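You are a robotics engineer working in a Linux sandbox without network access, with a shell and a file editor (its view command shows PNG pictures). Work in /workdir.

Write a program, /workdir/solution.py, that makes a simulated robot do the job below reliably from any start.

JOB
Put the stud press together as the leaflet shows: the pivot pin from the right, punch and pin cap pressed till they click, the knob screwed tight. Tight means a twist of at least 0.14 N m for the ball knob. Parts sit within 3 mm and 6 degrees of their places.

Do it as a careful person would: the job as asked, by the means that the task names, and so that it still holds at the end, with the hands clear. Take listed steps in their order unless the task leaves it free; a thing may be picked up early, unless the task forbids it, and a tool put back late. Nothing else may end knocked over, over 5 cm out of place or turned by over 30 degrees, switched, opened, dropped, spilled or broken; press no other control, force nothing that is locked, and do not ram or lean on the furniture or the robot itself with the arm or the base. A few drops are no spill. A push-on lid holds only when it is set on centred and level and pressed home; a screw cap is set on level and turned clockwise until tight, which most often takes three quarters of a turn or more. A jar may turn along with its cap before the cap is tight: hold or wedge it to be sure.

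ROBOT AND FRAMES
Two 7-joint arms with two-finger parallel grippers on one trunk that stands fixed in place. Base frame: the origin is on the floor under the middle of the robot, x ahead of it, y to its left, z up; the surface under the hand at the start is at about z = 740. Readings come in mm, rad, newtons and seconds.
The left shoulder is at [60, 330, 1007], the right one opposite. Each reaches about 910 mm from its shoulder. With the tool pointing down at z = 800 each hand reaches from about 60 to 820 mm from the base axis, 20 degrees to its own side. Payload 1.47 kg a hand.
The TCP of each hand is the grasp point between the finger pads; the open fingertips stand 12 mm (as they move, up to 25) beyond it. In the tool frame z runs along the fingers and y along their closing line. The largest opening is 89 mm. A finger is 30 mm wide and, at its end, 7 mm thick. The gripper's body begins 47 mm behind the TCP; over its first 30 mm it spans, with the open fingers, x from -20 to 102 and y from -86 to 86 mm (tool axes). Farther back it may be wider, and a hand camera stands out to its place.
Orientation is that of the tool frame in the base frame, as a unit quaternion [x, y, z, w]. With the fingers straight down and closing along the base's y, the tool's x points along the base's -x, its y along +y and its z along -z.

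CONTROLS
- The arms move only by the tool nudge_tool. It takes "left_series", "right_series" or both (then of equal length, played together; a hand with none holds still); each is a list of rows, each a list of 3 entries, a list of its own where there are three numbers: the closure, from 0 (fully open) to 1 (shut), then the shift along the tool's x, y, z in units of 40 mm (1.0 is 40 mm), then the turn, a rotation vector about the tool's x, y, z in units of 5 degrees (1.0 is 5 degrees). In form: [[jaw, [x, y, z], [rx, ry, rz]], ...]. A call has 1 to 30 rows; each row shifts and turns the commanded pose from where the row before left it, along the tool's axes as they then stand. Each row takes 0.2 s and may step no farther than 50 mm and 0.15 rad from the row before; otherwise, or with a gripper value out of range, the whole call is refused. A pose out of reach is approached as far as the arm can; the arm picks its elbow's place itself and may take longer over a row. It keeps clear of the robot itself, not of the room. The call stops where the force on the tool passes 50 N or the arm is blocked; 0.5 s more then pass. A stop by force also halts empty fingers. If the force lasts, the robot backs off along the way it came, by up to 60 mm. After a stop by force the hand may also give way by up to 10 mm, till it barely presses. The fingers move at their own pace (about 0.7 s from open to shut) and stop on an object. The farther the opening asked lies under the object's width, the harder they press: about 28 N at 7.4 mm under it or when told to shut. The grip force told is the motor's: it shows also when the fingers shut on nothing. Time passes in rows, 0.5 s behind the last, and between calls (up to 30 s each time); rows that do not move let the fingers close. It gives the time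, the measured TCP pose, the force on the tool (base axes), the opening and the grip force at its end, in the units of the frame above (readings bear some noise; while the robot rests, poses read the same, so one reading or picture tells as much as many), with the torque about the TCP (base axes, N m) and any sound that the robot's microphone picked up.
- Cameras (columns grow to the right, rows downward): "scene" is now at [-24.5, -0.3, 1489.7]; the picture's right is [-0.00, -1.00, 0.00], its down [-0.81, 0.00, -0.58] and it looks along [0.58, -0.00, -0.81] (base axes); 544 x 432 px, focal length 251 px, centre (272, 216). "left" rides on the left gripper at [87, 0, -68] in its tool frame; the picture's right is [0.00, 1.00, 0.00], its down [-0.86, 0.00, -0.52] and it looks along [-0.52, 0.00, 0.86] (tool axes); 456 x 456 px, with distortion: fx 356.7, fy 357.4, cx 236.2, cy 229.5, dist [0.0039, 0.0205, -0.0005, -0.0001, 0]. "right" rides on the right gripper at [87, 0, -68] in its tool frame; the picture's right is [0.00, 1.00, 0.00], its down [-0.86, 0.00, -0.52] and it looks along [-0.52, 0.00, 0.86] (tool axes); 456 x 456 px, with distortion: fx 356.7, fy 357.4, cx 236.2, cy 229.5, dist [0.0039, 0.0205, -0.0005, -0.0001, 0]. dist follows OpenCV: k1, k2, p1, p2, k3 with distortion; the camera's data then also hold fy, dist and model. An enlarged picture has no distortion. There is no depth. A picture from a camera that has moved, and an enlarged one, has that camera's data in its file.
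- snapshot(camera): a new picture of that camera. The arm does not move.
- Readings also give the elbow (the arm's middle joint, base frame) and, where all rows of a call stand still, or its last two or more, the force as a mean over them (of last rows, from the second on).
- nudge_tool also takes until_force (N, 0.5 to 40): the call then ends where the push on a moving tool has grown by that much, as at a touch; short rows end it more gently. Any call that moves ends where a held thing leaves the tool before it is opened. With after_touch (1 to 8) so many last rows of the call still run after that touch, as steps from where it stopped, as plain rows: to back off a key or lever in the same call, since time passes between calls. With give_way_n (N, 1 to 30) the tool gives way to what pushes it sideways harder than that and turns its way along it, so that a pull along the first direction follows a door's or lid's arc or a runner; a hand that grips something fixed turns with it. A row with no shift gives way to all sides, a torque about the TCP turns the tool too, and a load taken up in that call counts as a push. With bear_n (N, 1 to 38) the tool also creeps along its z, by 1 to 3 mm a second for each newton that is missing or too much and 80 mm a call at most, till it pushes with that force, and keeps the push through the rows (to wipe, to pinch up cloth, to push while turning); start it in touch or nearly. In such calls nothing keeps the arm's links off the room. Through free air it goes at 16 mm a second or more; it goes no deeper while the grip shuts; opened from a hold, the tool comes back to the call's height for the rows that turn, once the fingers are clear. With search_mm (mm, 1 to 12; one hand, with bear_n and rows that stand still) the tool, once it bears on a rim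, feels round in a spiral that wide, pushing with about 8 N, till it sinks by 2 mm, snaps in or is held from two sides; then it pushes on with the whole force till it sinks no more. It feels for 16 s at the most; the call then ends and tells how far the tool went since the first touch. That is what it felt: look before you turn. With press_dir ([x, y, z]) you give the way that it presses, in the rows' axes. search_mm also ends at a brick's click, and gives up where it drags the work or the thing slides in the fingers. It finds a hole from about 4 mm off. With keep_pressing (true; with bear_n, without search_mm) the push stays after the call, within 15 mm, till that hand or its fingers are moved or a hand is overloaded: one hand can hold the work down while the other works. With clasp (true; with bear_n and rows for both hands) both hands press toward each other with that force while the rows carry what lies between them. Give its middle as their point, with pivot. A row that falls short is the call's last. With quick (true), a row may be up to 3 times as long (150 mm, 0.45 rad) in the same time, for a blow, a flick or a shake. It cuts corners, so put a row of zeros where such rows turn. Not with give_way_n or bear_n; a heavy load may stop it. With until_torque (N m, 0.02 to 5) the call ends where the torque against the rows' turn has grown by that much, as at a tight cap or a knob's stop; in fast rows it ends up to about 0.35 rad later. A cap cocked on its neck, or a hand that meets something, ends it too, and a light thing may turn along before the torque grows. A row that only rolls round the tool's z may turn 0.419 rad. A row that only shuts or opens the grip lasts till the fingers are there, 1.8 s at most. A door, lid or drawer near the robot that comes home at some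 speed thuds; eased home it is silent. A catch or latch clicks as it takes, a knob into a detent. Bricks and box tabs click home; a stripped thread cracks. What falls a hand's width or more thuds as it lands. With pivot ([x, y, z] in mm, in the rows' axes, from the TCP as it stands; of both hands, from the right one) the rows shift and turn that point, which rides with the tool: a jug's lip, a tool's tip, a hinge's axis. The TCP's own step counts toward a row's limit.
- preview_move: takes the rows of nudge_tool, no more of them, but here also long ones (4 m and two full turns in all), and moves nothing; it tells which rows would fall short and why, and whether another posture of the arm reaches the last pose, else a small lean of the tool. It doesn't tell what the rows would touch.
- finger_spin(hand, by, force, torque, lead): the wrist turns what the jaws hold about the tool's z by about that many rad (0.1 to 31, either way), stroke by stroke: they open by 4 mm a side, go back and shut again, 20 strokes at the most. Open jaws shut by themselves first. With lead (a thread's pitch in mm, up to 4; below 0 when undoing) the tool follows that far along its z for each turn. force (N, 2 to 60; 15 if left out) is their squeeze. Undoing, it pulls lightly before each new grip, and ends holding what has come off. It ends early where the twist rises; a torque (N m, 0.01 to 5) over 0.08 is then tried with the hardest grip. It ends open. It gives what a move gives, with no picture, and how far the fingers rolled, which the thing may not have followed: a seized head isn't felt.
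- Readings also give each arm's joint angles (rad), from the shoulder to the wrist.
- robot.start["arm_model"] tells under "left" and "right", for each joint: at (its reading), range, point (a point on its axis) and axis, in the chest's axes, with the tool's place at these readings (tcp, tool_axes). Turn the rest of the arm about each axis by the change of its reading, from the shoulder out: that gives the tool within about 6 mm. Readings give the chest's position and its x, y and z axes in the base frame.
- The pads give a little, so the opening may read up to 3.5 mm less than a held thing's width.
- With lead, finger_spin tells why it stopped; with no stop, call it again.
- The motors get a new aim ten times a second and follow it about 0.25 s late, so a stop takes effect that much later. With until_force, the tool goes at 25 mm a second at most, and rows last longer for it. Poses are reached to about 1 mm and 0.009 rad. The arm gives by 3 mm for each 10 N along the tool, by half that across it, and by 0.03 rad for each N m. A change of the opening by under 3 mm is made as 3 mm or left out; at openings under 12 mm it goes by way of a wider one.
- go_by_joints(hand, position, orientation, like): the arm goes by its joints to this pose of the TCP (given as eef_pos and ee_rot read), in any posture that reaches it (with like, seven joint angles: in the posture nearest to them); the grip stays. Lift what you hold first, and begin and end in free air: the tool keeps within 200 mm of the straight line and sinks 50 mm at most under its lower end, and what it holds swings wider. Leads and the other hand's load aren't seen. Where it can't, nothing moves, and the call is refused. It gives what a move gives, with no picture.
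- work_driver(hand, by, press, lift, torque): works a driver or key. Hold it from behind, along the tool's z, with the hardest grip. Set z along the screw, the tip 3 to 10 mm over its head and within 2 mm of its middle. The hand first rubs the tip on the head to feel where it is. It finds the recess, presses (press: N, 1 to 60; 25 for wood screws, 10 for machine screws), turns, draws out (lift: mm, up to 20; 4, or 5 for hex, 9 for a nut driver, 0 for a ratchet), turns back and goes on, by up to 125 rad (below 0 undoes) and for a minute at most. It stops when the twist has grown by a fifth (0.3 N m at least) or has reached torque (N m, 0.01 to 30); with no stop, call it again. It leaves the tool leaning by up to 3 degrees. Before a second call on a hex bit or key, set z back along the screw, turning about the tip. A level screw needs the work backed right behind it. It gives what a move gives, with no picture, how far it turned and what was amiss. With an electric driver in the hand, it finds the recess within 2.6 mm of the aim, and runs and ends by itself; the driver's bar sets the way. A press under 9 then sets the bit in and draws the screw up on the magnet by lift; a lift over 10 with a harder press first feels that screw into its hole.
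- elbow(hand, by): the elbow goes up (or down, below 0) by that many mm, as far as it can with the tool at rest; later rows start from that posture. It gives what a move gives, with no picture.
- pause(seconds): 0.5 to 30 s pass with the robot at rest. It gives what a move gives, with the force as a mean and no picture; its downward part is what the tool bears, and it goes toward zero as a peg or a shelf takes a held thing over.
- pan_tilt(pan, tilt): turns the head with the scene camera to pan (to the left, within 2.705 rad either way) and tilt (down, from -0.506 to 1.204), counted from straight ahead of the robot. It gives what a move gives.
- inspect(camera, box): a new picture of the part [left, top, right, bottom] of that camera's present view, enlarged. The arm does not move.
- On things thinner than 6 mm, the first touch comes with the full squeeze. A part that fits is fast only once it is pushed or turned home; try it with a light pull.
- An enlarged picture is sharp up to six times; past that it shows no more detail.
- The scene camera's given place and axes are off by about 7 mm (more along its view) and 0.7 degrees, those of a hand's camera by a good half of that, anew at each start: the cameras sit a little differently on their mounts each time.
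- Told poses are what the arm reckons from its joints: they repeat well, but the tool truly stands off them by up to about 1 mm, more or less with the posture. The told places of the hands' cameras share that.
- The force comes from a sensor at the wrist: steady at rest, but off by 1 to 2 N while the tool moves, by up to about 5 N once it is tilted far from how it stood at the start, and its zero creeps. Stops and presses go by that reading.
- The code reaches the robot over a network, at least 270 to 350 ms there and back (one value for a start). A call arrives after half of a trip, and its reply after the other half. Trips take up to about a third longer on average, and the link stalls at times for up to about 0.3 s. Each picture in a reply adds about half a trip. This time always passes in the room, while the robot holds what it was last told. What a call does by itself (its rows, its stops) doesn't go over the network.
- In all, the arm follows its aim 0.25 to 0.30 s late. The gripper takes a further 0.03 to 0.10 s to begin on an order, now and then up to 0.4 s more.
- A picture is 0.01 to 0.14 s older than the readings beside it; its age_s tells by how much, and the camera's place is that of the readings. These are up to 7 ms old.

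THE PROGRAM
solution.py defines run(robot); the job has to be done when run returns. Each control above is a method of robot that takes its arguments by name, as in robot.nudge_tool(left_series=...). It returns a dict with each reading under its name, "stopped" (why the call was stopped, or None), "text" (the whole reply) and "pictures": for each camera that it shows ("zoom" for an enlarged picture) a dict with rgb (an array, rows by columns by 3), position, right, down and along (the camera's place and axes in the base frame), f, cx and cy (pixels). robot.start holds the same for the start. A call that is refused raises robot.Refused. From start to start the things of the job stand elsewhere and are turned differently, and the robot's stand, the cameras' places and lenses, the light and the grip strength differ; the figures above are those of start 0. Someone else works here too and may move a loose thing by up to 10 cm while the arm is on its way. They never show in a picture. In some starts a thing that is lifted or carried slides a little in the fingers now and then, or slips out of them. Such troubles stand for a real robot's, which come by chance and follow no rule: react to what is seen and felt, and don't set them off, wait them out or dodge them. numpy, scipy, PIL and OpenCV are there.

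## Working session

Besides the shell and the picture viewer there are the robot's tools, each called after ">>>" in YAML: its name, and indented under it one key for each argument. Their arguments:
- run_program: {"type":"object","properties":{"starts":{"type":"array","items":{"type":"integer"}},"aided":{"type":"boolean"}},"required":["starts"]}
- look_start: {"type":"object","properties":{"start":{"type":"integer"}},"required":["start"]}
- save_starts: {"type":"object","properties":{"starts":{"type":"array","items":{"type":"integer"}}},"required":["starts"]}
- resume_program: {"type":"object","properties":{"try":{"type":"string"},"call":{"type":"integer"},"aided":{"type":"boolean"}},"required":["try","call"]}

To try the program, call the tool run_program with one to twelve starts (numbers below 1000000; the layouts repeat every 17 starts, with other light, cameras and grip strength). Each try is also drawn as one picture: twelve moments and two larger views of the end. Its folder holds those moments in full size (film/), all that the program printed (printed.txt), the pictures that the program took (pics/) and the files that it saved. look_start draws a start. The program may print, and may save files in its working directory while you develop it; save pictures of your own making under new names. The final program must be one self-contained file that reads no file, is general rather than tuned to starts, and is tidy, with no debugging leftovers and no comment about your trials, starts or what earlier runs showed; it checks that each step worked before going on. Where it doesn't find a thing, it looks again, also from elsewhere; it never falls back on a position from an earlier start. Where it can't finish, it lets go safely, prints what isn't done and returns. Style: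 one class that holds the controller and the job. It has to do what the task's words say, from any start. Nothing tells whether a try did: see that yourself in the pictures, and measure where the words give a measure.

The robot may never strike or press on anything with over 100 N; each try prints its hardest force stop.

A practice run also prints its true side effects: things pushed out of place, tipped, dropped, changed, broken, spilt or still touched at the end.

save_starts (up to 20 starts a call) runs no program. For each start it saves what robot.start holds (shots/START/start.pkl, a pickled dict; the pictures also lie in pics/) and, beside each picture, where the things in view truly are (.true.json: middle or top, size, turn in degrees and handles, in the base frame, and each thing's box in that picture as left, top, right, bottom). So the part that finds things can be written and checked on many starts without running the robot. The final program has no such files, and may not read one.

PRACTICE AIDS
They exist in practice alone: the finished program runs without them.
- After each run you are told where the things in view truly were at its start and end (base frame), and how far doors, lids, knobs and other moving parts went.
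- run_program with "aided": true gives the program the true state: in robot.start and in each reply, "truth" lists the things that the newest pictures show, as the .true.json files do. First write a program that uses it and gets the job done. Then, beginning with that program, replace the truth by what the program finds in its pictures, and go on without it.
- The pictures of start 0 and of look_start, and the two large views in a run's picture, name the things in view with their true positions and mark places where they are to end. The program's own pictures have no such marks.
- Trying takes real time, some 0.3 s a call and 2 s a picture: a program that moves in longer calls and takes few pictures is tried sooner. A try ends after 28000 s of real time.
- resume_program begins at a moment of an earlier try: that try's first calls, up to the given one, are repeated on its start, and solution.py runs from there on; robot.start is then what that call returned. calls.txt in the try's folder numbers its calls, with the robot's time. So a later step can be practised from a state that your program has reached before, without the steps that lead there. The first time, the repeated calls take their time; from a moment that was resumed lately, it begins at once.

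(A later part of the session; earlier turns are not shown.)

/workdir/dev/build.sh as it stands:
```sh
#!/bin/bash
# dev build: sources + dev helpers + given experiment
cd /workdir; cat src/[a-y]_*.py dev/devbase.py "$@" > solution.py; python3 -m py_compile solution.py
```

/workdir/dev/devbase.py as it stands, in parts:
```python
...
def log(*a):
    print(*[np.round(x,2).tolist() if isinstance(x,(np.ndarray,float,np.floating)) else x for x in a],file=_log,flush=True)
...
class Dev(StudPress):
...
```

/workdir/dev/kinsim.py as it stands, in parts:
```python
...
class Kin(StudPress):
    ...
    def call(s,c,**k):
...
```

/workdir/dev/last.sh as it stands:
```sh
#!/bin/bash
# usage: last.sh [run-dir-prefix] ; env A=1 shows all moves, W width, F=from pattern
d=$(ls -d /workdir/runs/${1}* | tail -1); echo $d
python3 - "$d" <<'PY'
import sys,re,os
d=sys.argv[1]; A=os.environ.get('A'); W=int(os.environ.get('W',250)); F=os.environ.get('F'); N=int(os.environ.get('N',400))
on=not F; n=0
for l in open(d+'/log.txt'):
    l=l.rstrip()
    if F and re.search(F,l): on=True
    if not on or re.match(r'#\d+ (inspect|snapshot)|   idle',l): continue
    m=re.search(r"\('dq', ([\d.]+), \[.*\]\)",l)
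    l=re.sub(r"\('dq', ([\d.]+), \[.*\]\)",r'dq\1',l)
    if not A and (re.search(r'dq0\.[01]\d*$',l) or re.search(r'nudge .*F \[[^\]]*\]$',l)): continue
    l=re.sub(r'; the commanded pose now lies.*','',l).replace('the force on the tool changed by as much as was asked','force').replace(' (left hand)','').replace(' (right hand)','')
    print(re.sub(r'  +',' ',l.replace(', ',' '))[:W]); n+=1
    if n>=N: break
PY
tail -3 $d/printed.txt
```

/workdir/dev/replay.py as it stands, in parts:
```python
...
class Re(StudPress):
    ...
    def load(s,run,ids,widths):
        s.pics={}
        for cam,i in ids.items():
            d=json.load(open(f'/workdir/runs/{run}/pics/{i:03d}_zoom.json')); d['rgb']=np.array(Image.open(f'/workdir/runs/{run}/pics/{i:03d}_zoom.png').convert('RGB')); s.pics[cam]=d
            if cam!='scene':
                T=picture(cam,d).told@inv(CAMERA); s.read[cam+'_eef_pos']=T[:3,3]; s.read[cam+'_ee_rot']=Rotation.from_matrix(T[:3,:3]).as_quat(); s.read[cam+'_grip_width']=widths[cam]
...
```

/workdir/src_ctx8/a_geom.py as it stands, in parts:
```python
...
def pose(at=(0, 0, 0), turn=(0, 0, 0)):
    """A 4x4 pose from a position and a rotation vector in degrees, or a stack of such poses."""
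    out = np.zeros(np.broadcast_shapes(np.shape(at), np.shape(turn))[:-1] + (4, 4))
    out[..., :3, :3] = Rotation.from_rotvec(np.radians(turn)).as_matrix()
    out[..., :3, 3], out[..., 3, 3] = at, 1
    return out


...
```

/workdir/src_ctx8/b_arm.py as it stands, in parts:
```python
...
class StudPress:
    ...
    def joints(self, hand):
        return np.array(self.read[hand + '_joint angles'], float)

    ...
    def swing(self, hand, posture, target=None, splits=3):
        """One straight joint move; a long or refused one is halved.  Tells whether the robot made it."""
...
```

```bash
cd /workdir && cat dev/devbase.py dev/sum.sh dev/l.sh dev/e20.py; ls runs | tail -12
```

```text
import time as _time, pickle as _pickle
from PIL import Image as _Image
_T0=_time.time()
NAMES={'press frame':'frame','cup die':'die','return spring':'spring','press ram':'ram','stud punch':'punch','press lever':'lever','pivot pin':'pin','pin cap':'cap','ball knob':'knob'}
_log=open('log.txt','a')
def log(*a):
    print(*[np.round(x,2).tolist() if isinstance(x,(np.ndarray,float,np.floating)) else x for x in a],file=_log,flush=True)
def print(*a,file=None,flush=True,_p=print): _p(*a,file=_log,flush=True)
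class Dev(StudPress):
    def call(self,control,**k):
        self.n=getattr(self,'n',0)+1
        try: r=super().call(control,**k)
        except self.robot.Refused as e:
            log(f'#{self.n}',control,'REFUSED',e); self.n-=1; raise
        hs=[k['hand']] if 'hand' in k else [h for h in self.hands if h+'_series' in k]
        for h in hs:
            known=('time','left_','right_','chest','head pan','left joints','right joints')
            extra=[l for l in r['text'].split('\n') if not l.startswith(known)]
            log(f'#{self.n} t{r["time"]:.0f}',control[:5],h[0],self.tool(h)[:3,3].round(1),'w',self.width(h),'F',self.force(h).round(1),{a:np.round(b,2).tolist() for a,b in k.items() if a not in('hand','position','orientation','like','left_series','right_series')} or '',
                ('dq',round(float(abs(self.joints(h)-k['like']).max()),2),self.joints(h).round(1).tolist()) if 'like' in k else '',' | '.join(extra))
        for h in self.hands:
            p=self.tool(h)[:3,3]; o=self.__dict__.setdefault('lastp',{}).get(h,p); self.lastp[h]=p
            if h not in hs and control=='nudge_tool' and norm(p-o)>1.2: log('   idle',h[0],p.round(1),'moved',(p-o).round(1),'F',self.force(h).round(1))
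        if not hs: log(f'#{self.n}',control,k.get('camera',''))
        for t in r.get('truth',[]):
            self.truth=getattr(self,'truth',{}); self.truth[t['name']]=t
        return r
    def note(self,*a):
        try: self.note_(*a)
        except Exception as e: log('NOTE FAILED',repr(e))
    def note_(self,name,views,at,rough,fine,ev,sh):
        m=lambda T: carry(T,MIDDLES[name]); self.k=getattr(self,'k',0)+1
        t=[t for n,t in getattr(self,'truth',{}).items() if NAMES.get(n)==name]
        log(f'  M{self.k}',name,''.join(v.camera[0] for v in views),'at',fine[:3,3].round(1),'ax',fine[:3,2].round(3).tolist(),'d',(m(fine)-m(at)).round(1),round(float(angle(at[:3,2],fine[:3,2])),1),'r-f',round(float(norm(m(fine)-m(rough))),1),'ev',ev,'sh',sh if sh is not ev else '',
            ('true',(np.array(t[0]['centre'])-self.S0[:3,3]).tolist(),t[0]['tilt']) if t and hasattr(self,'S0') else '')
        ims=[]
        for v in views[-4:]:
            im=np.clip(v.rgb-2,0,255).astype(np.uint8).copy(); E=self.eye(v)
            for nm,T,col in ((name,fine,(255,0,255)),('frame',self.frame,(0,255,255)))[:1 if name=='frame' else 2]:
                p=carry(T,outline(LOOKS[nm][0],(inv(T)@E)[:3,3],1.0)[0]); p=p[cover(p,E[:3,3],self.screens(v,nm)+(solids(SHAPES[name],fine) if nm=='frame' and name!='frame' else []),1.5)==0]
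                u=project(v,carry(inv(E),p)); u=np.round(u[inside(v,u)]).astype(int); im[u[:,1],u[:,0]]=col
            if im.shape[0]>500:
                u=project(v,carry(inv(E),m(fine))).astype(int); im=np.array(_Image.fromarray(im).crop((u[0]-220,u[1]-220,u[0]+220,u[1]+220)))
            ims.append(np.pad(im,((0,456-im.shape[0]),(0,0),(0,0))))
        if ims: _Image.fromarray(np.hstack(ims)).save(f'M{self.k:02d}_{name}.jpg',quality=92)
    def checkpoint(self,name):
        dump(self,f's_{name}.pkl'); log('CHECKPOINT',name,self.n,round(_time.time()-_T0),'cpu',round(_time.process_time()),'MB',__import__('resource').getrusage(0).ru_maxrss//1024)
    def true_station(self):
        self.truth={t['name']:t for t in self.robot.start['truth']}
        c=self.truth['press frame']['centre']; return pose((c[0]-10,c[1],749))
    def true_pos(self,name):
        t=[t for n,t in self.truth.items() if NAMES.get(n)==name][0]
        return np.array(t['centre'])-self.S0[:3,3],t['yaw'],t['tilt']
    def see(self,name=None,box=None):
        if box is None:
            r=self.call('snapshot',camera='scene')
        else: r=self.call('inspect',camera='scene',box=box)
        if name: log('  TRUE',name,*self.true_pos(name))
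    def zoom(self,cam,point,radius):
        if cam=='scene':
            p=self.robot.start['pictures']['scene']; C=np.eye(4); C[:3,:3]=np.c_[p['right'],p['down'],p['along']]; C[:3,3]=p['position']; C=inv(self.S0)@C; W,H=544,432
        else: p=self.robot.start['pictures'][cam]; C=self.tool(cam)@CAMERA; W=H=456
        x,y,z=carry(inv(C),np.array([point],float))[0]; u,v,r=p['cx']+p['f']*x/z,p['cy']+p['f']*y/z,p['f']*radius/z
        b=[int(np.clip(a,0,m)) for a,m in zip((u-r,v-r,u+r,v+r),(W,H,W,H))]
        return self.call('inspect',camera=cam,box=b)
    def true_parts(self):
        self.parts=dict(SOCKETS)
        for n,(h,turn) in {'ram':(10,(0,0,0)),'spring':(0,DOWN),'cap':(0,DOWN),'knob':(0,DOWN)}.items():
            self.parts[n]=pose(self.true_pos(n)[0]*[1,1,0]+[0,0,h],turn)
        c,yaw,_=self.true_pos('lever')
        self.parts['lever']=pose((c[0],c[1],10),(0,0,yaw+90))@pose((83.5,0,0),(0,180,0))
def pack(v):
    d=dict(vars(v)); d['maps']={}; d.pop('image'); d['rgb']=cv2.imencode('.png',np.clip(v.rgb-1.5,0,255).astype(np.uint8))[1]; return d
def dump(s,name):
    d={k:v for k,v in s.__dict__.items() if k not in('robot','read','templates','sightings','views','plain')}
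    d['read']={k:v for k,v in s.read.items() if k!='pictures'}; d['views']=[pack(v) for v in s.views]
    d['plain']={k:pack(v) for k,v in s.plain.items()}
    _pickle.dump(d,open(name,'wb'))

def unpack(d):
    v=SimpleNamespace(**d); v.rgb=cv2.imdecode(v.rgb,1).astype(np.float32)+2; v.image=np.sqrt(v.rgb*(120/np.median(v.rgb)))*16; return v
def resumed(robot,path):
    d=_pickle.load(open(path,'rb')); now=dict(robot.start)
    robot.start.update({k:d['read'][k] for k in('arm_model','chest axes','chest position')}); robot.start['pictures']={}
    s=Dev(robot); s.__dict__.update(d); s.n0=s.n; s.k=0; s.views=[unpack(v) for v in s.views]; s.plain={k:unpack(v) for k,v in s.plain.items()}
    return s
#!/bin/bash
# summary of a batch
for d in /workdir/runs/$1*; do echo "== $(basename $d) $(tail -n 3 $d/printed.txt | cut -c1-200)"; grep -E "^At the|CHECKP|While|Not fitted|put together|twist|FAILED|TORQUES|crack|thud|REFUSED" $d/log.txt | sed 's/CHECKPOINT \([a-z]*\) \([0-9]*\) .*MB \([0-9]*\)/\1@\2/; s/^#\([0-9]*\) .*finge.*stopped:/#\1 spin:/; s/ go_by_joints REFUSED.*/REF/; s/   idle.*moved/idle/' | cut -c1-160 | tr '\n' ';'; echo " MB $(grep CHECKP $d/log.txt | tail -1 | sed 's/.*MB//')"; done
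#!/bin/bash
# compact log: l.sh run from [to]
F="$2" W=${W:-230} /workdir/dev/last.sh $1 | grep -v "go_by.*dq[0-9.]*$" | sed "s/{'until_force': \([0-9.]*\)}/uf\1/; s/stopped in row/st/; s/ r-f [0-9.]*//; s/nudge //; s/: force$//" | awk -v to="${3:-NEVER}" 'NR>2 && $0 ~ to {exit} {print}'
class Drop(Dev):
    """practice: every part is let fall once, early in its first lift"""
    dropped=()
    def pick(self,hand,name,grip,width):
        giver=self.holder(name); super().pick(hand,name,grip,width)
        if giver or name in self.done or name in self.dropped or name=='knob' and norm(self.place(name)[:3,3]-self.goals[name][:3,3])<40: return
        self.dropped+=(name,); h=np.random.default_rng(int(abs(self.robot.start['pictures']['scene']['position'][0])*100)+len(self.dropped)).uniform(12,35)
        self.slide(hand,pose(UP*h)@self.tool(hand),12); self.open_to(hand,width+10); self.held.pop(hand)
        self.slide(hand,pose(UP*30)@self.tool(hand)); self.open_to(hand,0); log('DROPPED',name,round(h))
        raise RuntimeError(f'the {name} slipped out')
def run(robot):
    s=Drop(robot)
    if 'truth' in robot.start: s.S0=s.true_station()
    s.run()
042_start63
043_start45
043_start49
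043_start62
043_start66
043_start67
044_start68
044_start69
044_start71
044_start72
044_start74
045_start69
```

```bash
cd /workdir && cat solution.py; ls runs/045_start69 runs/044_start69 | head -40; cat runs/045_start69/printed.txt | head -40; grep -n "^#11[5-9]\|^#12[0-4]" runs/044_start69/log.txt | cut -c1-330; sed -n 115,125p runs/044_start69/calls.txt | cut -c1-500
```

```text
def run(robot):
    s=robot.start
    print(s['text'][:1500])
    r=robot.inspect(camera='scene',box=[150,120,400,320])
runs/044_start69:
M01_frame.jpg
M02_lever.jpg
M03_knob.jpg
M04_cap.jpg
M05_ram.jpg
M06_spring.jpg
M07_die.jpg
M08_frame.jpg
M10_die.jpg
M11_die.jpg
M12_die.jpg
M13_die.jpg
M14_die.jpg
M15_frame.jpg
M16_frame.jpg
M17_die.jpg
M18_frame.jpg
M20_die.jpg
M21_die.jpg
M22_die.jpg
M23_die.jpg
M24_die.jpg
M25_frame.jpg
M26_die.jpg
M27_die.jpg
M28_die.jpg
M29_die.jpg
M30_frame.jpg
M32_die.jpg
M33_die.jpg
M34_die.jpg
M35_die.jpg
M36_die.jpg
M37_frame.jpg
M38_die.jpg
M39_die.jpg
M40_die.jpg
M41_die.jpg
M42_die.jpg
time: 227.5
left_eef_pos: [344.2, 422.9, 1123.0]
left_ee_rot: [-0.018, 1.0, -0.001, -0.003]
left_ft_force: [0.0, -0.3, -0.5]
left_ft_torque: [0.04, 0.01, 0.0]
left_grip_width: 12.0
left_gripper_force: 0.1
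left_joint angles: [1.461, -1.274, -0.661, 2.005, -0.784, 2.169, -2.379]
left_elbow: [63.0, 600.1, 1132.1]
right_eef_pos: [369.8, 9.1, 1017.0]
right_ee_rot: [0.818, -0.002, 0.575, 0.003]
right_ft_force: [-0.5, 0.1, -1.0]
right_ft_torque: [0.0, -0.11, 0.01]
right_grip_width: 24.0
right_gripper_force: 27.8
right_joint angles: [0.319, -0.377, 0.84, 2.52, -1.335, 0.841, 2.152]
right_elbow: [-23.9, -316.8, 1292.0]
the right wrist leant on something, up to 16 N
chest position: [-0.3, -0.2, 1006.9]
chest axes: [[1.0, 0.0, 0.0], [0.0, 1.0, 0.0], [0.0, 0.0, 1.0]]
head pan, tilt: [0.016, 1.031]
127:#115 inspect right
129:#116 t217 nudge r [13.4, -174.1, 78.2] w 35.6 F [-0.0, 0.7, -0.3]   
130:#117 t220 nudge r [-14.2, -191.9, 66.3] w 35.6 F [-0.0, 0.3, -0.2] {'until_force': 7}  
131:#118 t221 nudge r [-14.1, -191.7, 66.4] w 24.0 F [0.5, 0.8, 0.7]   
132:#119 t222 nudge r [-14.4, -191.7, 121.4] w 24.0 F [-0.2, 0.4, -0.9]   
133:#120 t224 go_by r [-19.3, -238.5, 158.1] w 24.0 F [-0.0, 0.2, -0.9]  ('dq', 0.01, [0.9, 0.8, -0.5, 1.5, -0.1, 2.1, 2.6]) 
134:#121 t228 go_by r [-50.6, -0.4, 268.6] w 24.0 F [-0.5, 0.1, -1.0]  ('dq', 0.01, [0.3, -0.4, 0.8, 2.5, -1.3, 0.8, 2.2]) the right wrist leant on something, up to 16 N
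135:#122 t229 go_by r [-102.3, -7.3, 196.3] w 24.0 F [-0.5, 0.2, -0.9]  ('dq', 0.02, [0.3, -0.2, 1.1, 2.6, -1.3, 1.2, 2.3]) 
136:#123 t230 go_by r [-92.9, 1.7, 127.5] w 24.0 F [-2.9, -5.5, 2.7]  ('dq', 0.03, [0.2, 0.3, 1.2, 2.6, -1.7, 1.4, 2.6]) 
137:#124 t232 go_by r [-53.7, -0.1, 108.8] w 24.0 F [-4.5, -1.4, -0.3]  ('dq', 0.04, [0.2, 0.4, 1.1, 2.5, -1.8, 1.4, 2.6]) 
115 215.3 s inspect
116 217.4 s nudge_tool
117 219.7 s nudge_tool
118 220.9 s nudge_tool
119 222.4 s nudge_tool
120 224.3 s go_by_joints
121 227.5 s go_by_joints
122 229.0 s go_by_joints
123 230.5 s go_by_joints
124 231.8 s go_by_joints
125 233.0 s nudge_tool
```

```bash
cd /workdir && cat > dev/e21.py <<'EOF'
def run(robot):
    d=_pickle.load(open('/workdir/runs/044_start68/s_die.pkl','rb'))
    robot.start['arm_model']=d['read']['arm_model']; robot.start['pictures']={}
    s=Dev(robot); s.station={k:pose((420,10,749)) for k in ('left','right','scene')}
    s.jaw={'left':1-12/89,'right':1.0}
    qa=s.joints('right'); qb=np.array([0.319,-0.377,0.84,2.52,-1.335,0.841,2.152]); log('qa',qa.tolist(), qa.round(3).tolist())
    log(str(qa))
    for k in range(1,11):
        q=qa+(qb-qa)*k/10
        s.swing('right',q)
    s.call('inspect',camera='scene',box=[150,120,400,320])
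EOF
dev/build.sh dev/e21.py && echo ok
```

```text
ok
```

>>> resume_program:
  try: "044_start69"
  call: 120

```text
start 69: the program ran to its end; ended at 237 s after 11 calls; force stops 0; side effects: press die is still touched; picture: runs/046_start69/film.png
truly, at the start (base frame, mm): cup die middle [400.0, -185.0, 791.0], turned -90.0 degrees; return spring middle [308.0, 117.0, 762.0], turned -117.0 degrees; press ram middle [399.0, 244.0, 797.0], turned 9.0 degrees; press lever middle [355.0, -98.0, 765.0], turned -108.0 degrees; pivot pin middle [510.0, -185.0, 777.0], turned 90.0 degrees; stud punch middle [455.0, -185.0, 792.0], turned -90.0 degrees; ball knob middle [340.0, 177.0, 768.0], turned -152.0 degrees; folded teal t-shirt middle [435.0, 386.0, 770.0], turned -89.0 degrees; press frame middle [430.0, 10.0, 857.0], turned -90.0 degrees; folded teal t-shirt middle [441.0, 392.0, 750.0], turned -91.0 degrees; press board middle [425.0, 10.0, 765.0], turned -90.0 degrees; yellow t-shirt middle [360.0, -377.0, 766.0], its own corners (two of the hem, then the upper outer ends) [[416.0, -332.0, 760.0], [414.0, -364.0, 745.0], [357.0, -349.0, 745.0], [414.0, -481.0, 745.0]], the middle of its top edge [326.0, -393.0, 748.0], 23% lying open; stud press leaflet middle [785.0, 255.0, 873.0], turned -107.0 degrees
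truly, at the end (base frame, mm): cup die middle [375.0, 9.0, 993.0], turned 66.0 degrees; return spring middle [308.0, 117.0, 762.0], turned -117.0 degrees; press ram middle [399.0, 244.0, 797.0], turned 9.0 degrees; press lever middle [355.0, -98.0, 765.0], turned -108.0 degrees; pivot pin middle [510.0, -185.0, 777.0], turned 90.0 degrees; stud punch middle [455.0, -185.0, 792.0], turned -90.0 degrees; pin cap middle [275.0, 169.0, 747.0], turned 164.0 degrees; ball knob middle [340.0, 177.0, 768.0], turned -152.0 degrees; press frame middle [430.0, 10.0, 857.0], turned -90.0 degrees; press board middle [425.0, 10.0, 765.0], turned -90.0 degrees; folded teal t-shirt middle [435.0, 386.0, 770.0], turned -89.0 degrees; folded teal t-shirt middle [441.0, 392.0, 750.0], turned -91.0 degrees
```

```bash
cd /workdir && cut -c1-260 runs/046_start69/log.txt
```

```text
qa [0.853, 0.805, -0.501, 1.492, -0.129, 2.147, 2.632] [0.853, 0.805, -0.501, 1.492, -0.129, 2.147, 2.632]
[ 0.853  0.805 -0.501  1.492 -0.129  2.147  2.632]
#1 t226 go_by r [-10.1, -247.3, 153.1] w 24.0 F [-0.2, -0.1, -0.2]  ('dq', 0.01, [0.8, 0.7, -0.4, 1.6, -0.2, 2.0, 2.6]) 
#2 t227 go_by r [1.6, -245.0, 151.1] w 24.0 F [-0.1, 0.0, -0.9]  ('dq', 0.01, [0.8, 0.6, -0.2, 1.7, -0.4, 1.9, 2.5]) 
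#3 t228 go_by r [15.6, -233.5, 154.9] w 24.0 F [0.1, -0.2, -0.5]  ('dq', 0.01, [0.7, 0.4, -0.1, 1.8, -0.5, 1.8, 2.5]) 
#4 t229 go_by r [30.0, -211.9, 166.0] w 24.0 F [-0.4, -0.3, -0.7]  ('dq', 0.01, [0.6, 0.3, 0.0, 1.9, -0.6, 1.6, 2.4]) 
#5 t230 go_by r [40.7, -182.2, 183.4] w 24.0 F [-0.4, -0.2, -1.0]  ('dq', 0.01, [0.6, 0.2, 0.2, 2.0, -0.7, 1.5, 2.4]) 
#6 t232 go_by r [43.3, -145.8, 207.1] w 24.0 F [-0.5, 0.0, -0.7]  ('dq', 0.1, [0.6, 0.1, 0.2, 2.1, -0.8, 1.4, 2.3]) 
#7 t233 go_by r [36.2, -105.9, 233.0] w 24.0 F [-0.3, -0.1, -0.6]  ('dq', 0.19, [0.7, -0.0, 0.3, 2.2, -1.0, 1.2, 2.3]) 
#8 t234 go_by r [16.7, -66.0, 256.2] w 24.0 F [-0.2, 0.0, -1.0]  ('dq', 0.0, [0.4, -0.1, 0.6, 2.3, -1.1, 1.1, 2.2]) 
#9 t236 go_by r [-14.4, -29.0, 269.7] w 24.0 F [-0.6, 0.3, -0.7]  ('dq', 0.0, [0.4, -0.3, 0.7, 2.4, -1.2, 1.0, 2.2]) 
#10 t237 go_by r [-51.4, -0.5, 267.1] w 24.0 F [-0.4, -0.1, -0.6]  ('dq', 0.01, [0.3, -0.4, 0.8, 2.5, -1.3, 0.8, 2.2]) 
#11 inspect scene
```

```bash
cd /workdir && cat > dev/e21.py <<'EOF'
def run(robot):
    d=_pickle.load(open('/workdir/runs/044_start68/s_die.pkl','rb'))
    robot.start['arm_model']=d['read']['arm_model']; robot.start['pictures']={}
    s=Dev(robot); s.station={k:pose((420,10,749)) for k in ('left','right','scene')}
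    s.jaw={'left':1-12/89,'right':1.0}
    qa=s.joints('right'); qb=np.array([0.319,-0.377,0.84,2.52,-1.335,0.841,2.152])
    s.swing('right',qb)
EOF
dev/build.sh dev/e21.py && echo ok
```

```text
ok
```

>>> resume_program:
  try: "044_start69"
  call: 120

```text
start 69: the program ran to its end; ended at 228 s after 1 calls; force stops 0; side effects: press die is still touched; picture: runs/047_start69/film.png
truly, at the start (base frame, mm): cup die middle [400.0, -185.0, 791.0], turned -90.0 degrees; return spring middle [308.0, 117.0, 762.0], turned -117.0 degrees; press ram middle [399.0, 244.0, 797.0], turned 9.0 degrees; press lever middle [355.0, -98.0, 765.0], turned -108.0 degrees; pivot pin middle [510.0, -185.0, 777.0], turned 90.0 degrees; stud punch middle [455.0, -185.0, 792.0], turned -90.0 degrees; ball knob middle [340.0, 177.0, 768.0], turned -152.0 degrees; folded teal t-shirt middle [435.0, 386.0, 770.0], turned -89.0 degrees; press frame middle [430.0, 10.0, 857.0], turned -90.0 degrees; folded teal t-shirt middle [441.0, 392.0, 750.0], turned -91.0 degrees; press board middle [425.0, 10.0, 765.0], turned -90.0 degrees; yellow t-shirt middle [360.0, -377.0, 766.0], its own corners (two of the hem, then the upper outer ends) [[416.0, -332.0, 760.0], [414.0, -364.0, 745.0], [357.0, -349.0, 745.0], [414.0, -481.0, 745.0]], the middle of its top edge [326.0, -393.0, 748.0], 23% lying open; stud press leaflet middle [785.0, 255.0, 873.0], turned -107.0 degrees
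truly, at the end (base frame, mm): cup die middle [375.0, 9.0, 993.0], turned 66.0 degrees; return spring middle [308.0, 117.0, 762.0], turned -117.0 degrees; press ram middle [399.0, 244.0, 797.0], turned 9.0 degrees; press lever middle [355.0, -98.0, 765.0], turned -108.0 degrees; pivot pin middle [510.0, -185.0, 777.0], turned 90.0 degrees; stud punch middle [455.0, -185.0, 792.0], turned -90.0 degrees; pin cap middle [275.0, 169.0, 747.0], turned 164.0 degrees; ball knob middle [340.0, 177.0, 768.0], turned -152.0 degrees; press frame middle [356.0, 47.0, 857.0], turned -90.0 degrees; press board middle [425.0, 10.0, 765.0], turned -90.0 degrees; folded teal t-shirt middle [435.0, 386.0, 770.0], turned -89.0 degrees; folded teal t-shirt middle [441.0, 392.0, 750.0], turned -91.0 degrees
```

```bash
cd /workdir && cut -c1-260 runs/047_start69/log.txt; ls runs/047_start69/film
```

```text
#1 t228 go_by r [-51.2, -1.2, 267.6] w 24.0 F [-0.4, 0.2, -0.9]  ('dq', 0.0, [0.3, -0.4, 0.8, 2.5, -1.3, 0.8, 2.2]) the right wrist leant on something, up to 11 N
00_222s.png
01_222s.png
02_222s.png
03_222s.png
04_222s.png
05_222s.png
06_228s.png
07_228s.png
08_228s.png
09_228s.png
10_228s.png
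11_228s.png
```

View /workdir/runs/047_start69/film.png

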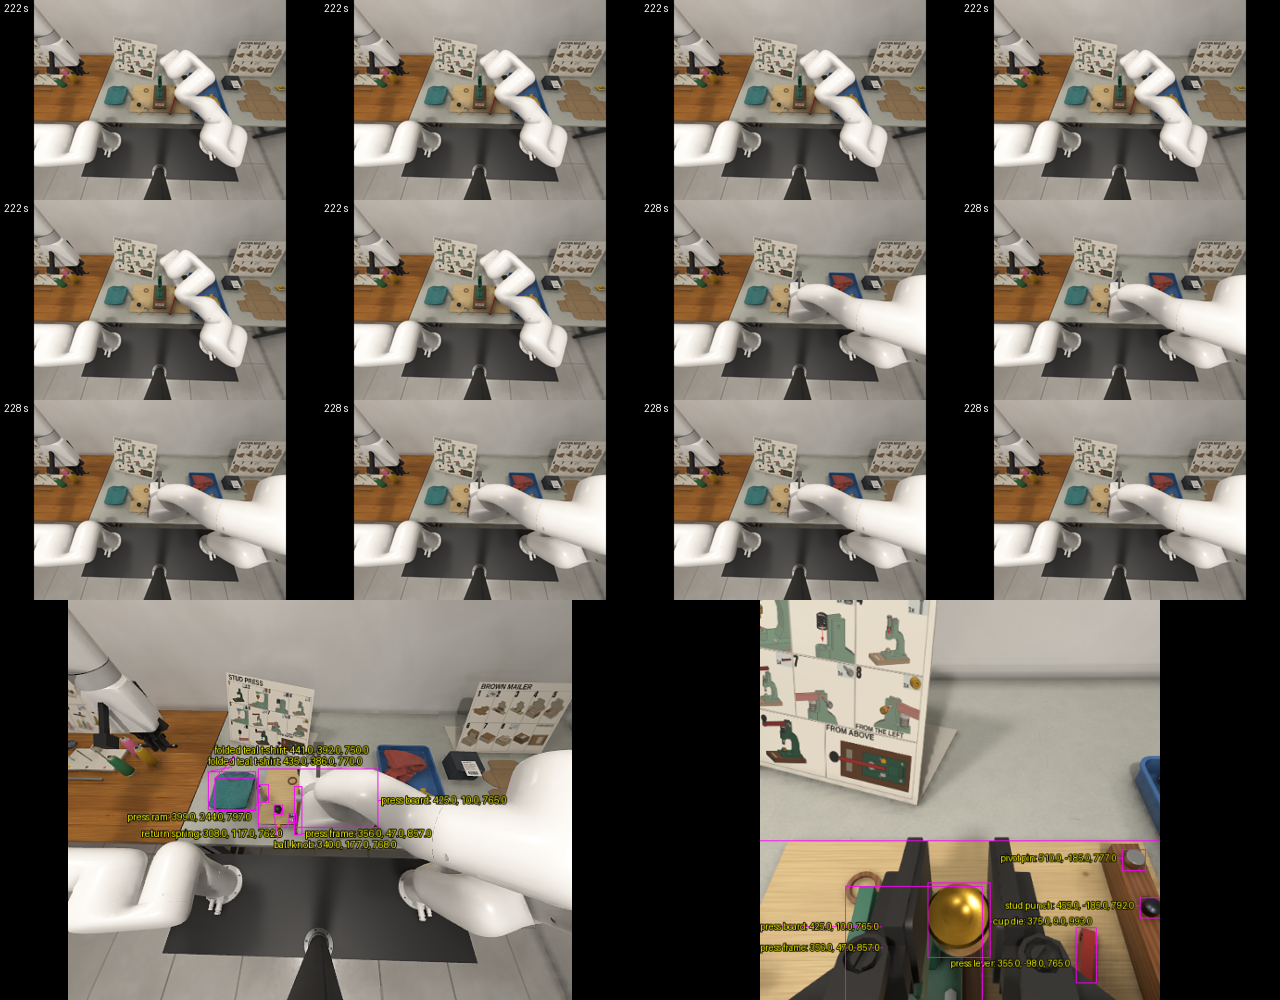

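```bash
cd /workdir && grep -H "no longer\|missed\|met something" runs/0[34]*/log.txt | cut -c1-140; echo; grep -E "^At the|M[0-9]+ frame|DROPPED" runs/044_start69/log.txt | cut -c1-220
```

```text
runs/031_start10/log.txt:Trying again: the spring is no longer where it was.
runs/040_start35/log.txt:At the spring: the spring is no longer where it was.
runs/040_start37/log.txt:At the knob: the knob is no longer where it was.
runs/040_start47/log.txt:At the die: the left hand missed the die.
runs/040_start47/log.txt:At the die: the left hand missed the die.
runs/040_start47/log.txt:At the die: the left hand missed the die.
runs/040_start47/log.txt:At the die: the left hand missed the die.
runs/040_start47/log.txt:At the die: the left hand missed the die.
runs/040_start47/log.txt:At the die: the left hand missed the die.
runs/041_start47/log.txt:At the knob: the knob is no longer where it was.
runs/041_start56/log.txt:At the cap: the left hand missed the cap.
runs/042_start57/log.txt:At the knob: the knob is no longer where it was.
runs/042_start59/log.txt:At the spring: the left hand met something on its way to the spring.
runs/043_start66/log.txt:At the spring: the spring is no longer where it was.
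runs/044_start68/log.txt:At the knob: the knob is no longer where it was.
runs/044_start72/log.txt:At the knob: the knob is no longer where it was.
runs/044_start74/log.txt:At the knob: the knob is no longer where it was.

  M1 frame s at [-0.2, 0.0, -0.0] ax [-0.0, -0.0, 1.0] d [-0.2, 0.1, -0.0] 0.0 r-f 0.2 ev [0.41] sh [0.96] ('true', [10.0, 0.0, 108.0], 0)
DROPPED die 17
At the die: the die slipped out.
  M8 frame s at [-0.2, 0.0, -0.0] ax [-0.0, -0.0, 1.0] d [-0.0, -0.0, -0.0] 0.0 r-f 0.4 ev [0.41] sh [0.96] ('true', [10.0, 0.0, 108.0], 0)
  M15 frame s at [-6.3, -2.7, -0.0] ax [0.0, -0.0, 1.0] d [-6.1, -2.4, -0.0] 0.0 r-f 7.5 ev [-0.1] sh [0.22] ('true', [-35.0, 55.0, 108.0], 0)
  M16 frame s at [-44.9, 56.0, 0.0] ax [-0.0, 0.0, 1.0] d [-44.5, 54.5, 0.0] 0.0 r-f 0.6 ev [0.35] sh [0.92] ('true', [-35.0, 55.0, 108.0], 0)
At the die: the die isn't in its place.
  M18 frame s at [-44.9, 56.0, 0.0] ax [-0.0, 0.0, 1.0] d [0.1, 0.0, 0.0] 0.0 r-f 0.6 ev [0.36] sh [0.92] ('true', [-35.0, 55.0, 108.0], 0)
At the die: the die can't be found.
  M25 frame s at [-44.9, 56.0, 0.0] ax [-0.0, 0.0, 1.0] d [-0.0, -0.0, -0.0] 0.0 r-f 0.4 ev [0.35] sh [0.93] ('true', [-35.0, 55.0, 108.0], 0)
At the die: no hand can take the die.
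  M30 frame s at [-44.9, 56.0, 0.0] ax [-0.0, 0.0, 1.0] d [-0.0, 0.0, 0.0] 0.0 r-f 0.5 ev [0.35] sh [0.92] ('true', [-35.0, 55.0, 108.0], 0)
At the die: the die can't be found.
  M37 frame s at [-44.9, 56.0, 0.0] ax [-0.0, 0.0, 1.0] d [-0.0, -0.0, 0.0] 0.0 r-f 0.6 ev [0.35] sh [0.92] ('true', [-35.0, 55.0, 108.0], 0)
At the die: no hand can take the die.
```

```bash
cd /workdir && cat dev/sub.py dev/kinsim.py; grep -n "LOOKS\[" src/*.py | cut -c1-150
```

```text
def sub(p,*pairs):
    s=open(p).read()
    for a,b in pairs:
        assert s.count(a)==1,(p,a,s.count(a))
        s=s.replace(a,b)
    open(p,'w').write(s)
def between(p,a,b):
    s=open(p).read(); i=s.index(a); return s[i:s.index(b,i)]
import sys,time
exec(open('/workdir/dev/offl.py').read())
class Kin(StudPress):
    """kinematics only; vision is perfect"""
    def setq(s,h,q,T=None):
        T=s.station[h]@(s.forward(h,q[None])[0][0] if T is None else T)
        s.read[h+'_joint angles']=q.tolist(); s.read[h+'_eef_pos']=T[:3,3].tolist(); s.read[h+'_ee_rot']=Rotation.from_matrix(T[:3,:3]).as_quat().tolist()
    def ik(s,h,T,q):
        lim=s.limits; s.limits=lambda h: np.transpose(s.robot.start['arm_model'][h]['range'])+np.array([[0.05],[-0.05]])
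        q2,e=s.inverse(h,T[None],q[None],25); del s.limits
        if e[0]==0: print('   IK MISS',h,T[:3,3].round()); 
        return q2[0]
    def call(s,c,**k):
        s.n=getattr(s,'n',0)+1; stop=None
        if c=='go_by_joints':
            h=k['hand']; T=np.eye(4); T[:3,:3]=Rotation.from_quat(k['orientation']).as_matrix(); T[:3,3]=k['position']; T=inv(s.station[h])@T
            s.setq(h,s.ik(h,T,np.array(k['like'])),T)
        elif c=='nudge_tool':
            for h in s.hands:
                for jaw,d,r in k.get(h+'_series',[]):
                    T=s.tool(h)@pose(np.array(d)*40,np.array(r)*5); s.setq(h,s.ik(h,T,s.joints(h)),T)
                    s.read[h+'_grip_width']=max(89*(1-jaw),s.want.get(h,0))
            if 'left_series' in k and 'right_series' in k: s.clicks+=1
        elif c=='finger_spin': stop='twist'
        return dict(stopped=stop,text='')
    want={}
    def pick(s,h,name,grip,width):
        i=[i for i,g in enumerate(HEAD_GRIPS[name]+STEM_GRIPS.get(name,[])) if g[0] is grip]
        s.picks.append(h[0]+str(i[0])); s.want={**s.want,h:width}; super().pick(h,name,grip,width)
    def lay_down(s,h): n=s.held[h][0]; super().lay_down(h); s.parts[n]=pose(UP*2.5)@s.parts[n]; s.picks.append('v%s'%s.parts[n][:2,3].round().astype(int).tolist())
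    def let_go(s,h,back=50): s.want={**s.want,h:0}; super().let_go(h,back)
    def force(s,h): return np.zeros(3)
    def twist(s,h): return 1
    def resists(s,h,w): return True
    def slide(s,h,T,step=20,**o):
        if o.get('until_force')==3 and abs(T[2,3]-s.tool(h)[2,3]+90)<0.01: return False
        return super().slide(h,T,step,**o)
    def measure(s,name,*a,**k): return np.ones(1)
    def check(s,name,short=0): s.parts[name]=s.goals[name]
    def survey(s): pass
    def follow_frame(s): pass
    def lose(s,name,t): raise RuntimeError(t)
    def checkpoint(s,name): s.out.append(f"{name}:{''.join(s.picks)}:{time.time()-s.t:.0f}"); s.t=time.time(); s.picks=[]
    def route(s,h,g,m):
        t=time.time(); w=super().route(h,g,m)
        if time.time()-t>5: print('   slow route',h,len(w),round(time.time()-t,1))
        return w
def kin(n):
    s=Kin(Fake(n)); t=truth(n); c=t['press frame']['centre']; S=s.S0=pose((c[0]-10,c[1],749)); s.station=dict.fromkeys(s.station,S); s.picks=[]; s.out=[]; s.t=time.time()
    s.parts,s.leaflet=pickle.load(open('/workdir/dev/layouts.pkl','rb'))[n]; s.ready=True
    s.parts={k:s.settled(k,v) for k,v in s.parts.items()}
    for h in s.hands: s.open_to(h,89); s.park(h)
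    return s
V=False
if __name__=='__main__':
    for n in map(int,sys.argv[1:]):
        s=kin(n); t0=time.time(); s.assemble(); s.clear()
        print(n,' '.join(s.out),s.n,round(time.time()-t0),flush=True)
src/c_eye.py:47:            points, tangents = outline(LOOKS[name][0], MIDDLES[name] + unit(direction) * 700, 1.5)
src/c_eye.py:69:                            moved(LOOKS['frame'][0], self.frame) + BOARD + RING)
src/c_eye.py:79:        _, colour, marks, _ = LOOKS[name]
src/c_eye.py:125:        shapes, leeway = LOOKS[name][0], np.array(leeway, float)
src/c_eye.py:165:        shapes, _, marks, tilts = LOOKS[name]
src/c_eye.py:181:        length = np.ptp(skin(solids(LOOKS[name][0]), 30), axis=0).max()
src/c_eye.py:409:                points = carry(at, np.array(LOOKS[name][2], float))
```

```bash
cd /workdir && grep -n "CHECKP\|^At the\|DROPPED\|feel" runs/044_start74/log.txt | cut -c1-120; awk '/DROPPED lever/{f=1} f' runs/044_start74/log.txt | grep -E "M[0-9]+ lever|At the|uf|until" | cut -c1-210 | head -50
```

```text
75:DROPPED die 24
76:At the die: the die slipped out.
156:CHECKPOINT die 139 409 cpu 103 MB 680
177:DROPPED spring 14
178:At the spring: the spring slipped out.
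254:CHECKPOINT spring 225 548 cpu 129 MB 680
274:DROPPED ram 14
275:At the ram: the ram slipped out.
379:CHECKPOINT ram 333 805 cpu 166 MB 723
396:DROPPED punch 24
397:At the punch: the punch slipped out.
519:CHECKPOINT punch 457 1110 cpu 201 MB 723
542:DROPPED lever 27
543:At the lever: the lever slipped out.
672:At the lever: the lever doesn't go into the fork.
724:DROPPED pin 25
725:At the lever: the pin slipped out.
814:feel -0.93
890:CHECKPOINT lever 794 2049 cpu 268 MB 734
911:DROPPED cap 13
912:At the cap: the cap slipped out.
1009:CHECKPOINT cap 895 2291 cpu 297 MB 734
1027:DROPPED knob 30
1028:At the knob: the knob slipped out.
1080:At the knob: the knob slipped out.
1129:At the knob: the knob is no longer where it was.
1226:CHECKPOINT knob 1087 2790 cpu 347 MB 734
At the lever: the lever slipped out.
#479 t878 nudge l [15.1, -115.1, 128.9] w 11.9 F [0.5, -1.7, -0.8] {'until_force': 12}  
#480 t880 nudge r [-126.1, -383.4, 418.5] w 29.3 F [0.3, 0.1, -0.1] {'until_force': 12}  
  M49 lever  at [0.0, 0.0, 0.0] ax [0.0, 0.0, 1.0] d [0.0, 0.0, 0.0] 0.0 r-f 0.0 ev [0.0] sh  ('true', [7.0, -114.0, 16.0], 0)
  M50 lever sllrr at [90.1, -115.4, 11.6] ax [0.003, -0.012, -1.0] d [0.0, 0.0, 0.0] 0.0 r-f 0.0 ev [0.41, 0.2, 0.01, 0.55, 0.49] sh  ('true', [7.0, -114.0, 16.0], 0)
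  M51 lever l at [90.3, -115.9, 10.0] ax [0.001, -0.0, -1.0] d [0.2, -0.7, -0.1] 0.0 r-f 0.9 ev [0.49] sh [0.89] ('true', [7.0, -114.0, 16.0], 0)
#527 t963 nudge l [14.7, -115.0, 27.2] w 24.1 F [-0.2, -1.9, -0.5] {'until_force': 7}  
  M52 lever srl at [37.3, -2.0, 254.3] ax [-0.003, -0.028, -1.0] d [0.3, 0.1, -0.3] 1.7 r-f 0.4 ev [0.06, 0.23, 0.2] sh [0.68, 0.82, 0.9] ('true', [-46.0, -3.0, 260.0], 0)
  M53 lever srl at [31.1, -1.7, 236.1] ax [0.059, 0.03, -0.998] d [0.3, 0.1, 0.6] 0.9 r-f 0.7 ev [0.09, 0.14, 0.25] sh [0.87, 0.78, 0.81] ('true', [-47.0, -3.0, 237.0], 4)
  M54 lever srl at [2.6, -1.7, 208.4] ax [-0.001, 0.007, -1.0] d [-1.4, -0.1, 0.7] 0.3 r-f 0.5 ev [0.07, 0.11, 0.27] sh [0.74, 0.82, 0.76] ('true', [-73.0, -3.0, 214.0], 0)
#549 t999 nudge l [-36.5, -3.0, 227.6] w 11.9 F [-0.3, -2.4, -2.3] {'until_force': 2.5}  stopped in row 21 (left hand): the force on the tool changed by as much as was asked; the commanded pose now lies on the 
#551 t1002 nudge l [-36.1, -4.3, 228.7] w 11.9 F [-0.2, -1.7, -2.4] {'until_force': 2.5}  stopped in row 4 (left hand): the force on the tool changed by as much as was asked; the commanded pose now lies on the 
#553 t1005 nudge l [-36.1, -3.2, 227.9] w 11.9 F [-0.6, -1.5, -1.9] {'until_force': 2.5}  stopped in row 4 (left hand): the force on the tool changed by as much as was asked; the commanded pose now lies on the 
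#555 t1008 nudge l [-36.4, -3.3, 228.1] w 11.9 F [-0.6, -1.7, -2.6] {'until_force': 2.5}  stopped in row 4 (left hand): the force on the tool changed by as much as was asked; the commanded pose now lies on the 
#557 t1010 nudge l [-36.1, -4.1, 227.3] w 11.9 F [-0.3, -1.5, -2.6] {'until_force': 2.5}  stopped in row 4 (left hand): the force on the tool changed by as much as was asked; the commanded pose now lies on the 
#559 t1013 nudge l [-36.1, -3.1, 227.9] w 11.9 F [-0.3, -2.7, -2.3] {'until_force': 2.5}  stopped in row 4 (left hand): the force on the tool changed by as much as was asked; the commanded pose now lies on the 
#561 t1016 nudge l [-36.0, -3.3, 229.2] w 11.9 F [-1.1, -1.6, -2.4] {'until_force': 2.5}  stopped in row 4 (left hand): the force on the tool changed by as much as was asked; the commanded pose now lies on the 
#563 t1019 nudge l [-36.3, -4.1, 226.6] w 11.9 F [-0.4, -1.8, -2.3] {'until_force': 2.5}  stopped in row 5 (left hand): the force on the tool changed by as much as was asked; the commanded pose now lies on the 
#565 t1022 nudge l [-36.0, -3.0, 228.7] w 11.9 F [-1.0, -2.3, -1.6] {'until_force': 2.5}  stopped in row 5 (left hand): the force on the tool changed by as much as was asked; the commanded pose now lies on the 
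#567 t1025 nudge l [-36.4, -4.0, 228.5] w 11.9 F [-0.4, -1.5, -2.0] {'until_force': 2.5}  stopped in row 4 (left hand): the force on the tool changed by as much as was asked; the commanded pose now lies on the 
#569 t1027 nudge l [-36.0, -3.4, 227.1] w 11.9 F [-0.3, -1.8, -2.0] {'until_force': 2.5}  stopped in row 4 (left hand): the force on the tool changed by as much as was asked; the commanded pose now lies on the 
#571 t1030 nudge l [-36.8, -2.8, 229.4] w 11.9 F [0.3, -2.5, -2.1] {'until_force': 2.5}  stopped in row 4 (left hand): the force on the tool changed by as much as was asked; the commanded pose now lies on the r
#573 t1033 nudge l [-36.2, -4.7, 227.3] w 11.9 F [-0.5, -1.0, -2.0] {'until_force': 2.5}  stopped in row 4 (left hand): the force on the tool changed by as much as was asked; the commanded pose now lies on the 
#575 t1036 nudge l [-36.0, -2.7, 227.9] w 11.9 F [-0.7, -2.6, -1.9] {'until_force': 2.5}  stopped in row 4 (left hand): the force on the tool changed by as much as was asked; the commanded pose now lies on the 
#577 t1039 nudge l [-35.8, -4.1, 229.2] w 11.9 F [-0.3, -1.6, -2.3] {'until_force': 2.5}  stopped in row 4 (left hand): the force on the tool changed by as much as was asked; the commanded pose now lies on the 
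#579 t1041 nudge l [-35.9, -3.5, 226.3] w 11.9 F [-0.4, -1.9, -1.8] {'until_force': 2.5}  stopped in row 4 (left hand): the force on the tool changed by as much as was asked; the commanded pose now lies on the 
#581 t1044 nudge l [-36.2, -2.4, 229.3] w 11.9 F [-0.4, -2.3, -2.3] {'until_force': 2.5}  stopped in row 4 (left hand): the force on the tool changed by as much as was asked; the commanded pose now lies on the 
#583 t1047 nudge l [-35.9, -4.7, 227.6] w 11.9 F [-0.3, -0.9, -2.1] {'until_force': 2.5}  stopped in row 4 (left hand): the force on the tool changed by as much as was asked; the commanded pose now lies on the 
#585 t1050 nudge l [-35.8, -2.9, 226.9] w 11.9 F [-0.4, -2.2, -1.6] {'until_force': 2.5}  stopped in row 4 (left hand): the force on the tool changed by as much as was asked; the commanded pose now lies on the 
#587 t1053 nudge l [-36.1, -3.4, 229.8] w 11.9 F [-1.0, -1.5, -1.6] {'until_force': 2.5}  stopped in row 4 (left hand): the force on the tool changed by as much as was asked; the commanded pose now lies on the 
#589 t1056 nudge l [-35.8, -4.1, 226.5] w 11.9 F [-0.2, -1.0, -2.3] {'until_force': 2.5}  stopped in row 4 (left hand): the force on the tool changed by as much as was asked; the commanded pose now lies on the 
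#591 t1058 nudge l [-35.9, -2.6, 228.6] w 11.9 F [-0.2, -2.4, -1.9] {'until_force': 2.5}  stopped in row 5 (left hand): the force on the tool changed by as much as was asked; the commanded pose now lies on the 
#593 t1061 nudge l [-36.1, -4.4, 229.0] w 11.9 F [-0.6, -1.1, -1.5] {'until_force': 2.5}  stopped in row 4 (left hand): the force on the tool changed by as much as was asked; the commanded pose now lies on the 
#595 t1064 nudge l [-35.9, -3.5, 226.0] w 11.9 F [0.4, -1.3, -2.3] {'until_force': 2.5}  stopped in row 4 (left hand): the force on the tool changed by as much as was asked; the commanded pose now lies on the r
#597 t1067 nudge l [-36.1, -2.8, 229.6] w 11.9 F [-0.1, -3.0, -2.8] {'until_force': 2.5}  stopped in row 5 (left hand): the force on the tool changed by as much as was asked; the commanded pose now lies on the 
At the lever: the lever doesn't go into the fork.
#599 t1071 nudge r [-5.8, -187.1, 326.0] w 29.3 F [0.8, 0.2, -0.3] {'until_force': 12}  
#600 t1074 nudge l [-37.6, -3.6, 264.4] w 11.9 F [-0.1, -1.4, -2.3] {'until_force': 8}  
  M56 lever srl at [45.2, -1.5, 255.1] ax [0.004, 0.006, -1.0] d [-0.0, -0.1, -0.2] 0.3 r-f 0.2 ev [0.12, 0.41, 0.26] sh [0.77, 0.85, 0.85] ('true', [-38.0, -3.0, 260.0], 0)
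  M57 lever srl at [37.3, -1.7, 235.0] ax [0.005, -0.002, -1.0] d [0.3, 0.5, -0.3] 0.2 r-f 0.3 ev [0.08, 0.32, 0.21] sh [0.77, 0.86, 0.85] ('true', [-46.0, -3.0, 240.0], 0)
  M58 lever srl at [3.7, -1.9, 207.8] ax [-0.003, 0.002, -1.0] d [-0.2, -0.3, 0.2] 0.2 r-f 1.2 ev [0.07, 0.33, 0.25] sh [0.77, 0.84, 0.87] ('true', [-79.0, -3.0, 214.0], 0)
#629 t1129 nudge l [-37.5, -3.0, 229.0] w 11.9 F [0.0, -1.2, -2.0] {'until_force': 2.5}  
  M59 lever srl at [36.5, -1.4, 208.4] ax [-0.003, 0.004, -1.0] d [0.2, 0.0, -0.1] 0.1 r-f 0.1 ev [0.1, 0.19, 0.18] sh [0.77, 0.76, 0.85] ('true', [-47.0, -2.0, 214.0], 0)
#638 t1144 nudge r [89.5, -194.0, 67.6] w 31.9 F [0.7, 0.1, 0.0] {'until_force': 7}  
At the lever: the pin slipped out.
#645 t1155 nudge r [89.7, -194.7, 168.2] w 11.9 F [0.6, 0.0, -0.1] {'until_force': 12}  
#646 t1158 nudge l [-38.8, -2.5, 265.0] w 11.9 F [-0.2, -1.5, -2.4] {'until_force': 8}  
  M64 lever srl at [39.4, -2.0, 257.4] ax [0.152, -0.055, -0.987] d [-0.1, -0.5, -0.0] 4.0 r-f 0.5 ev [0.04, 0.17, 0.31] sh [0.78, 0.73, 0.81] ('true', [-45.0, -3.0, 250.0], 9)
  M65 lever srl at [36.3, -1.9, 234.8] ax [0.001, 0.022, -1.0] d [-0.2, 0.5, 0.1] 1.2 r-f 0.5 ev [0.06, 0.14, 0.29] sh [0.78, 0.72, 0.82] ('true', [-48.0, -3.0, 240.0], 3)
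  M66 lever srl at [3.7, -2.2, 207.7] ax [-0.001, 0.019, -1.0] d [-0.8, -0.5, 0.2] 1.0 r-f 0.4 ev [0.07, 0.17, 0.27] sh [0.79, 0.73, 0.79] ('true', [-81.0, -4.0, 213.0], 2)
```

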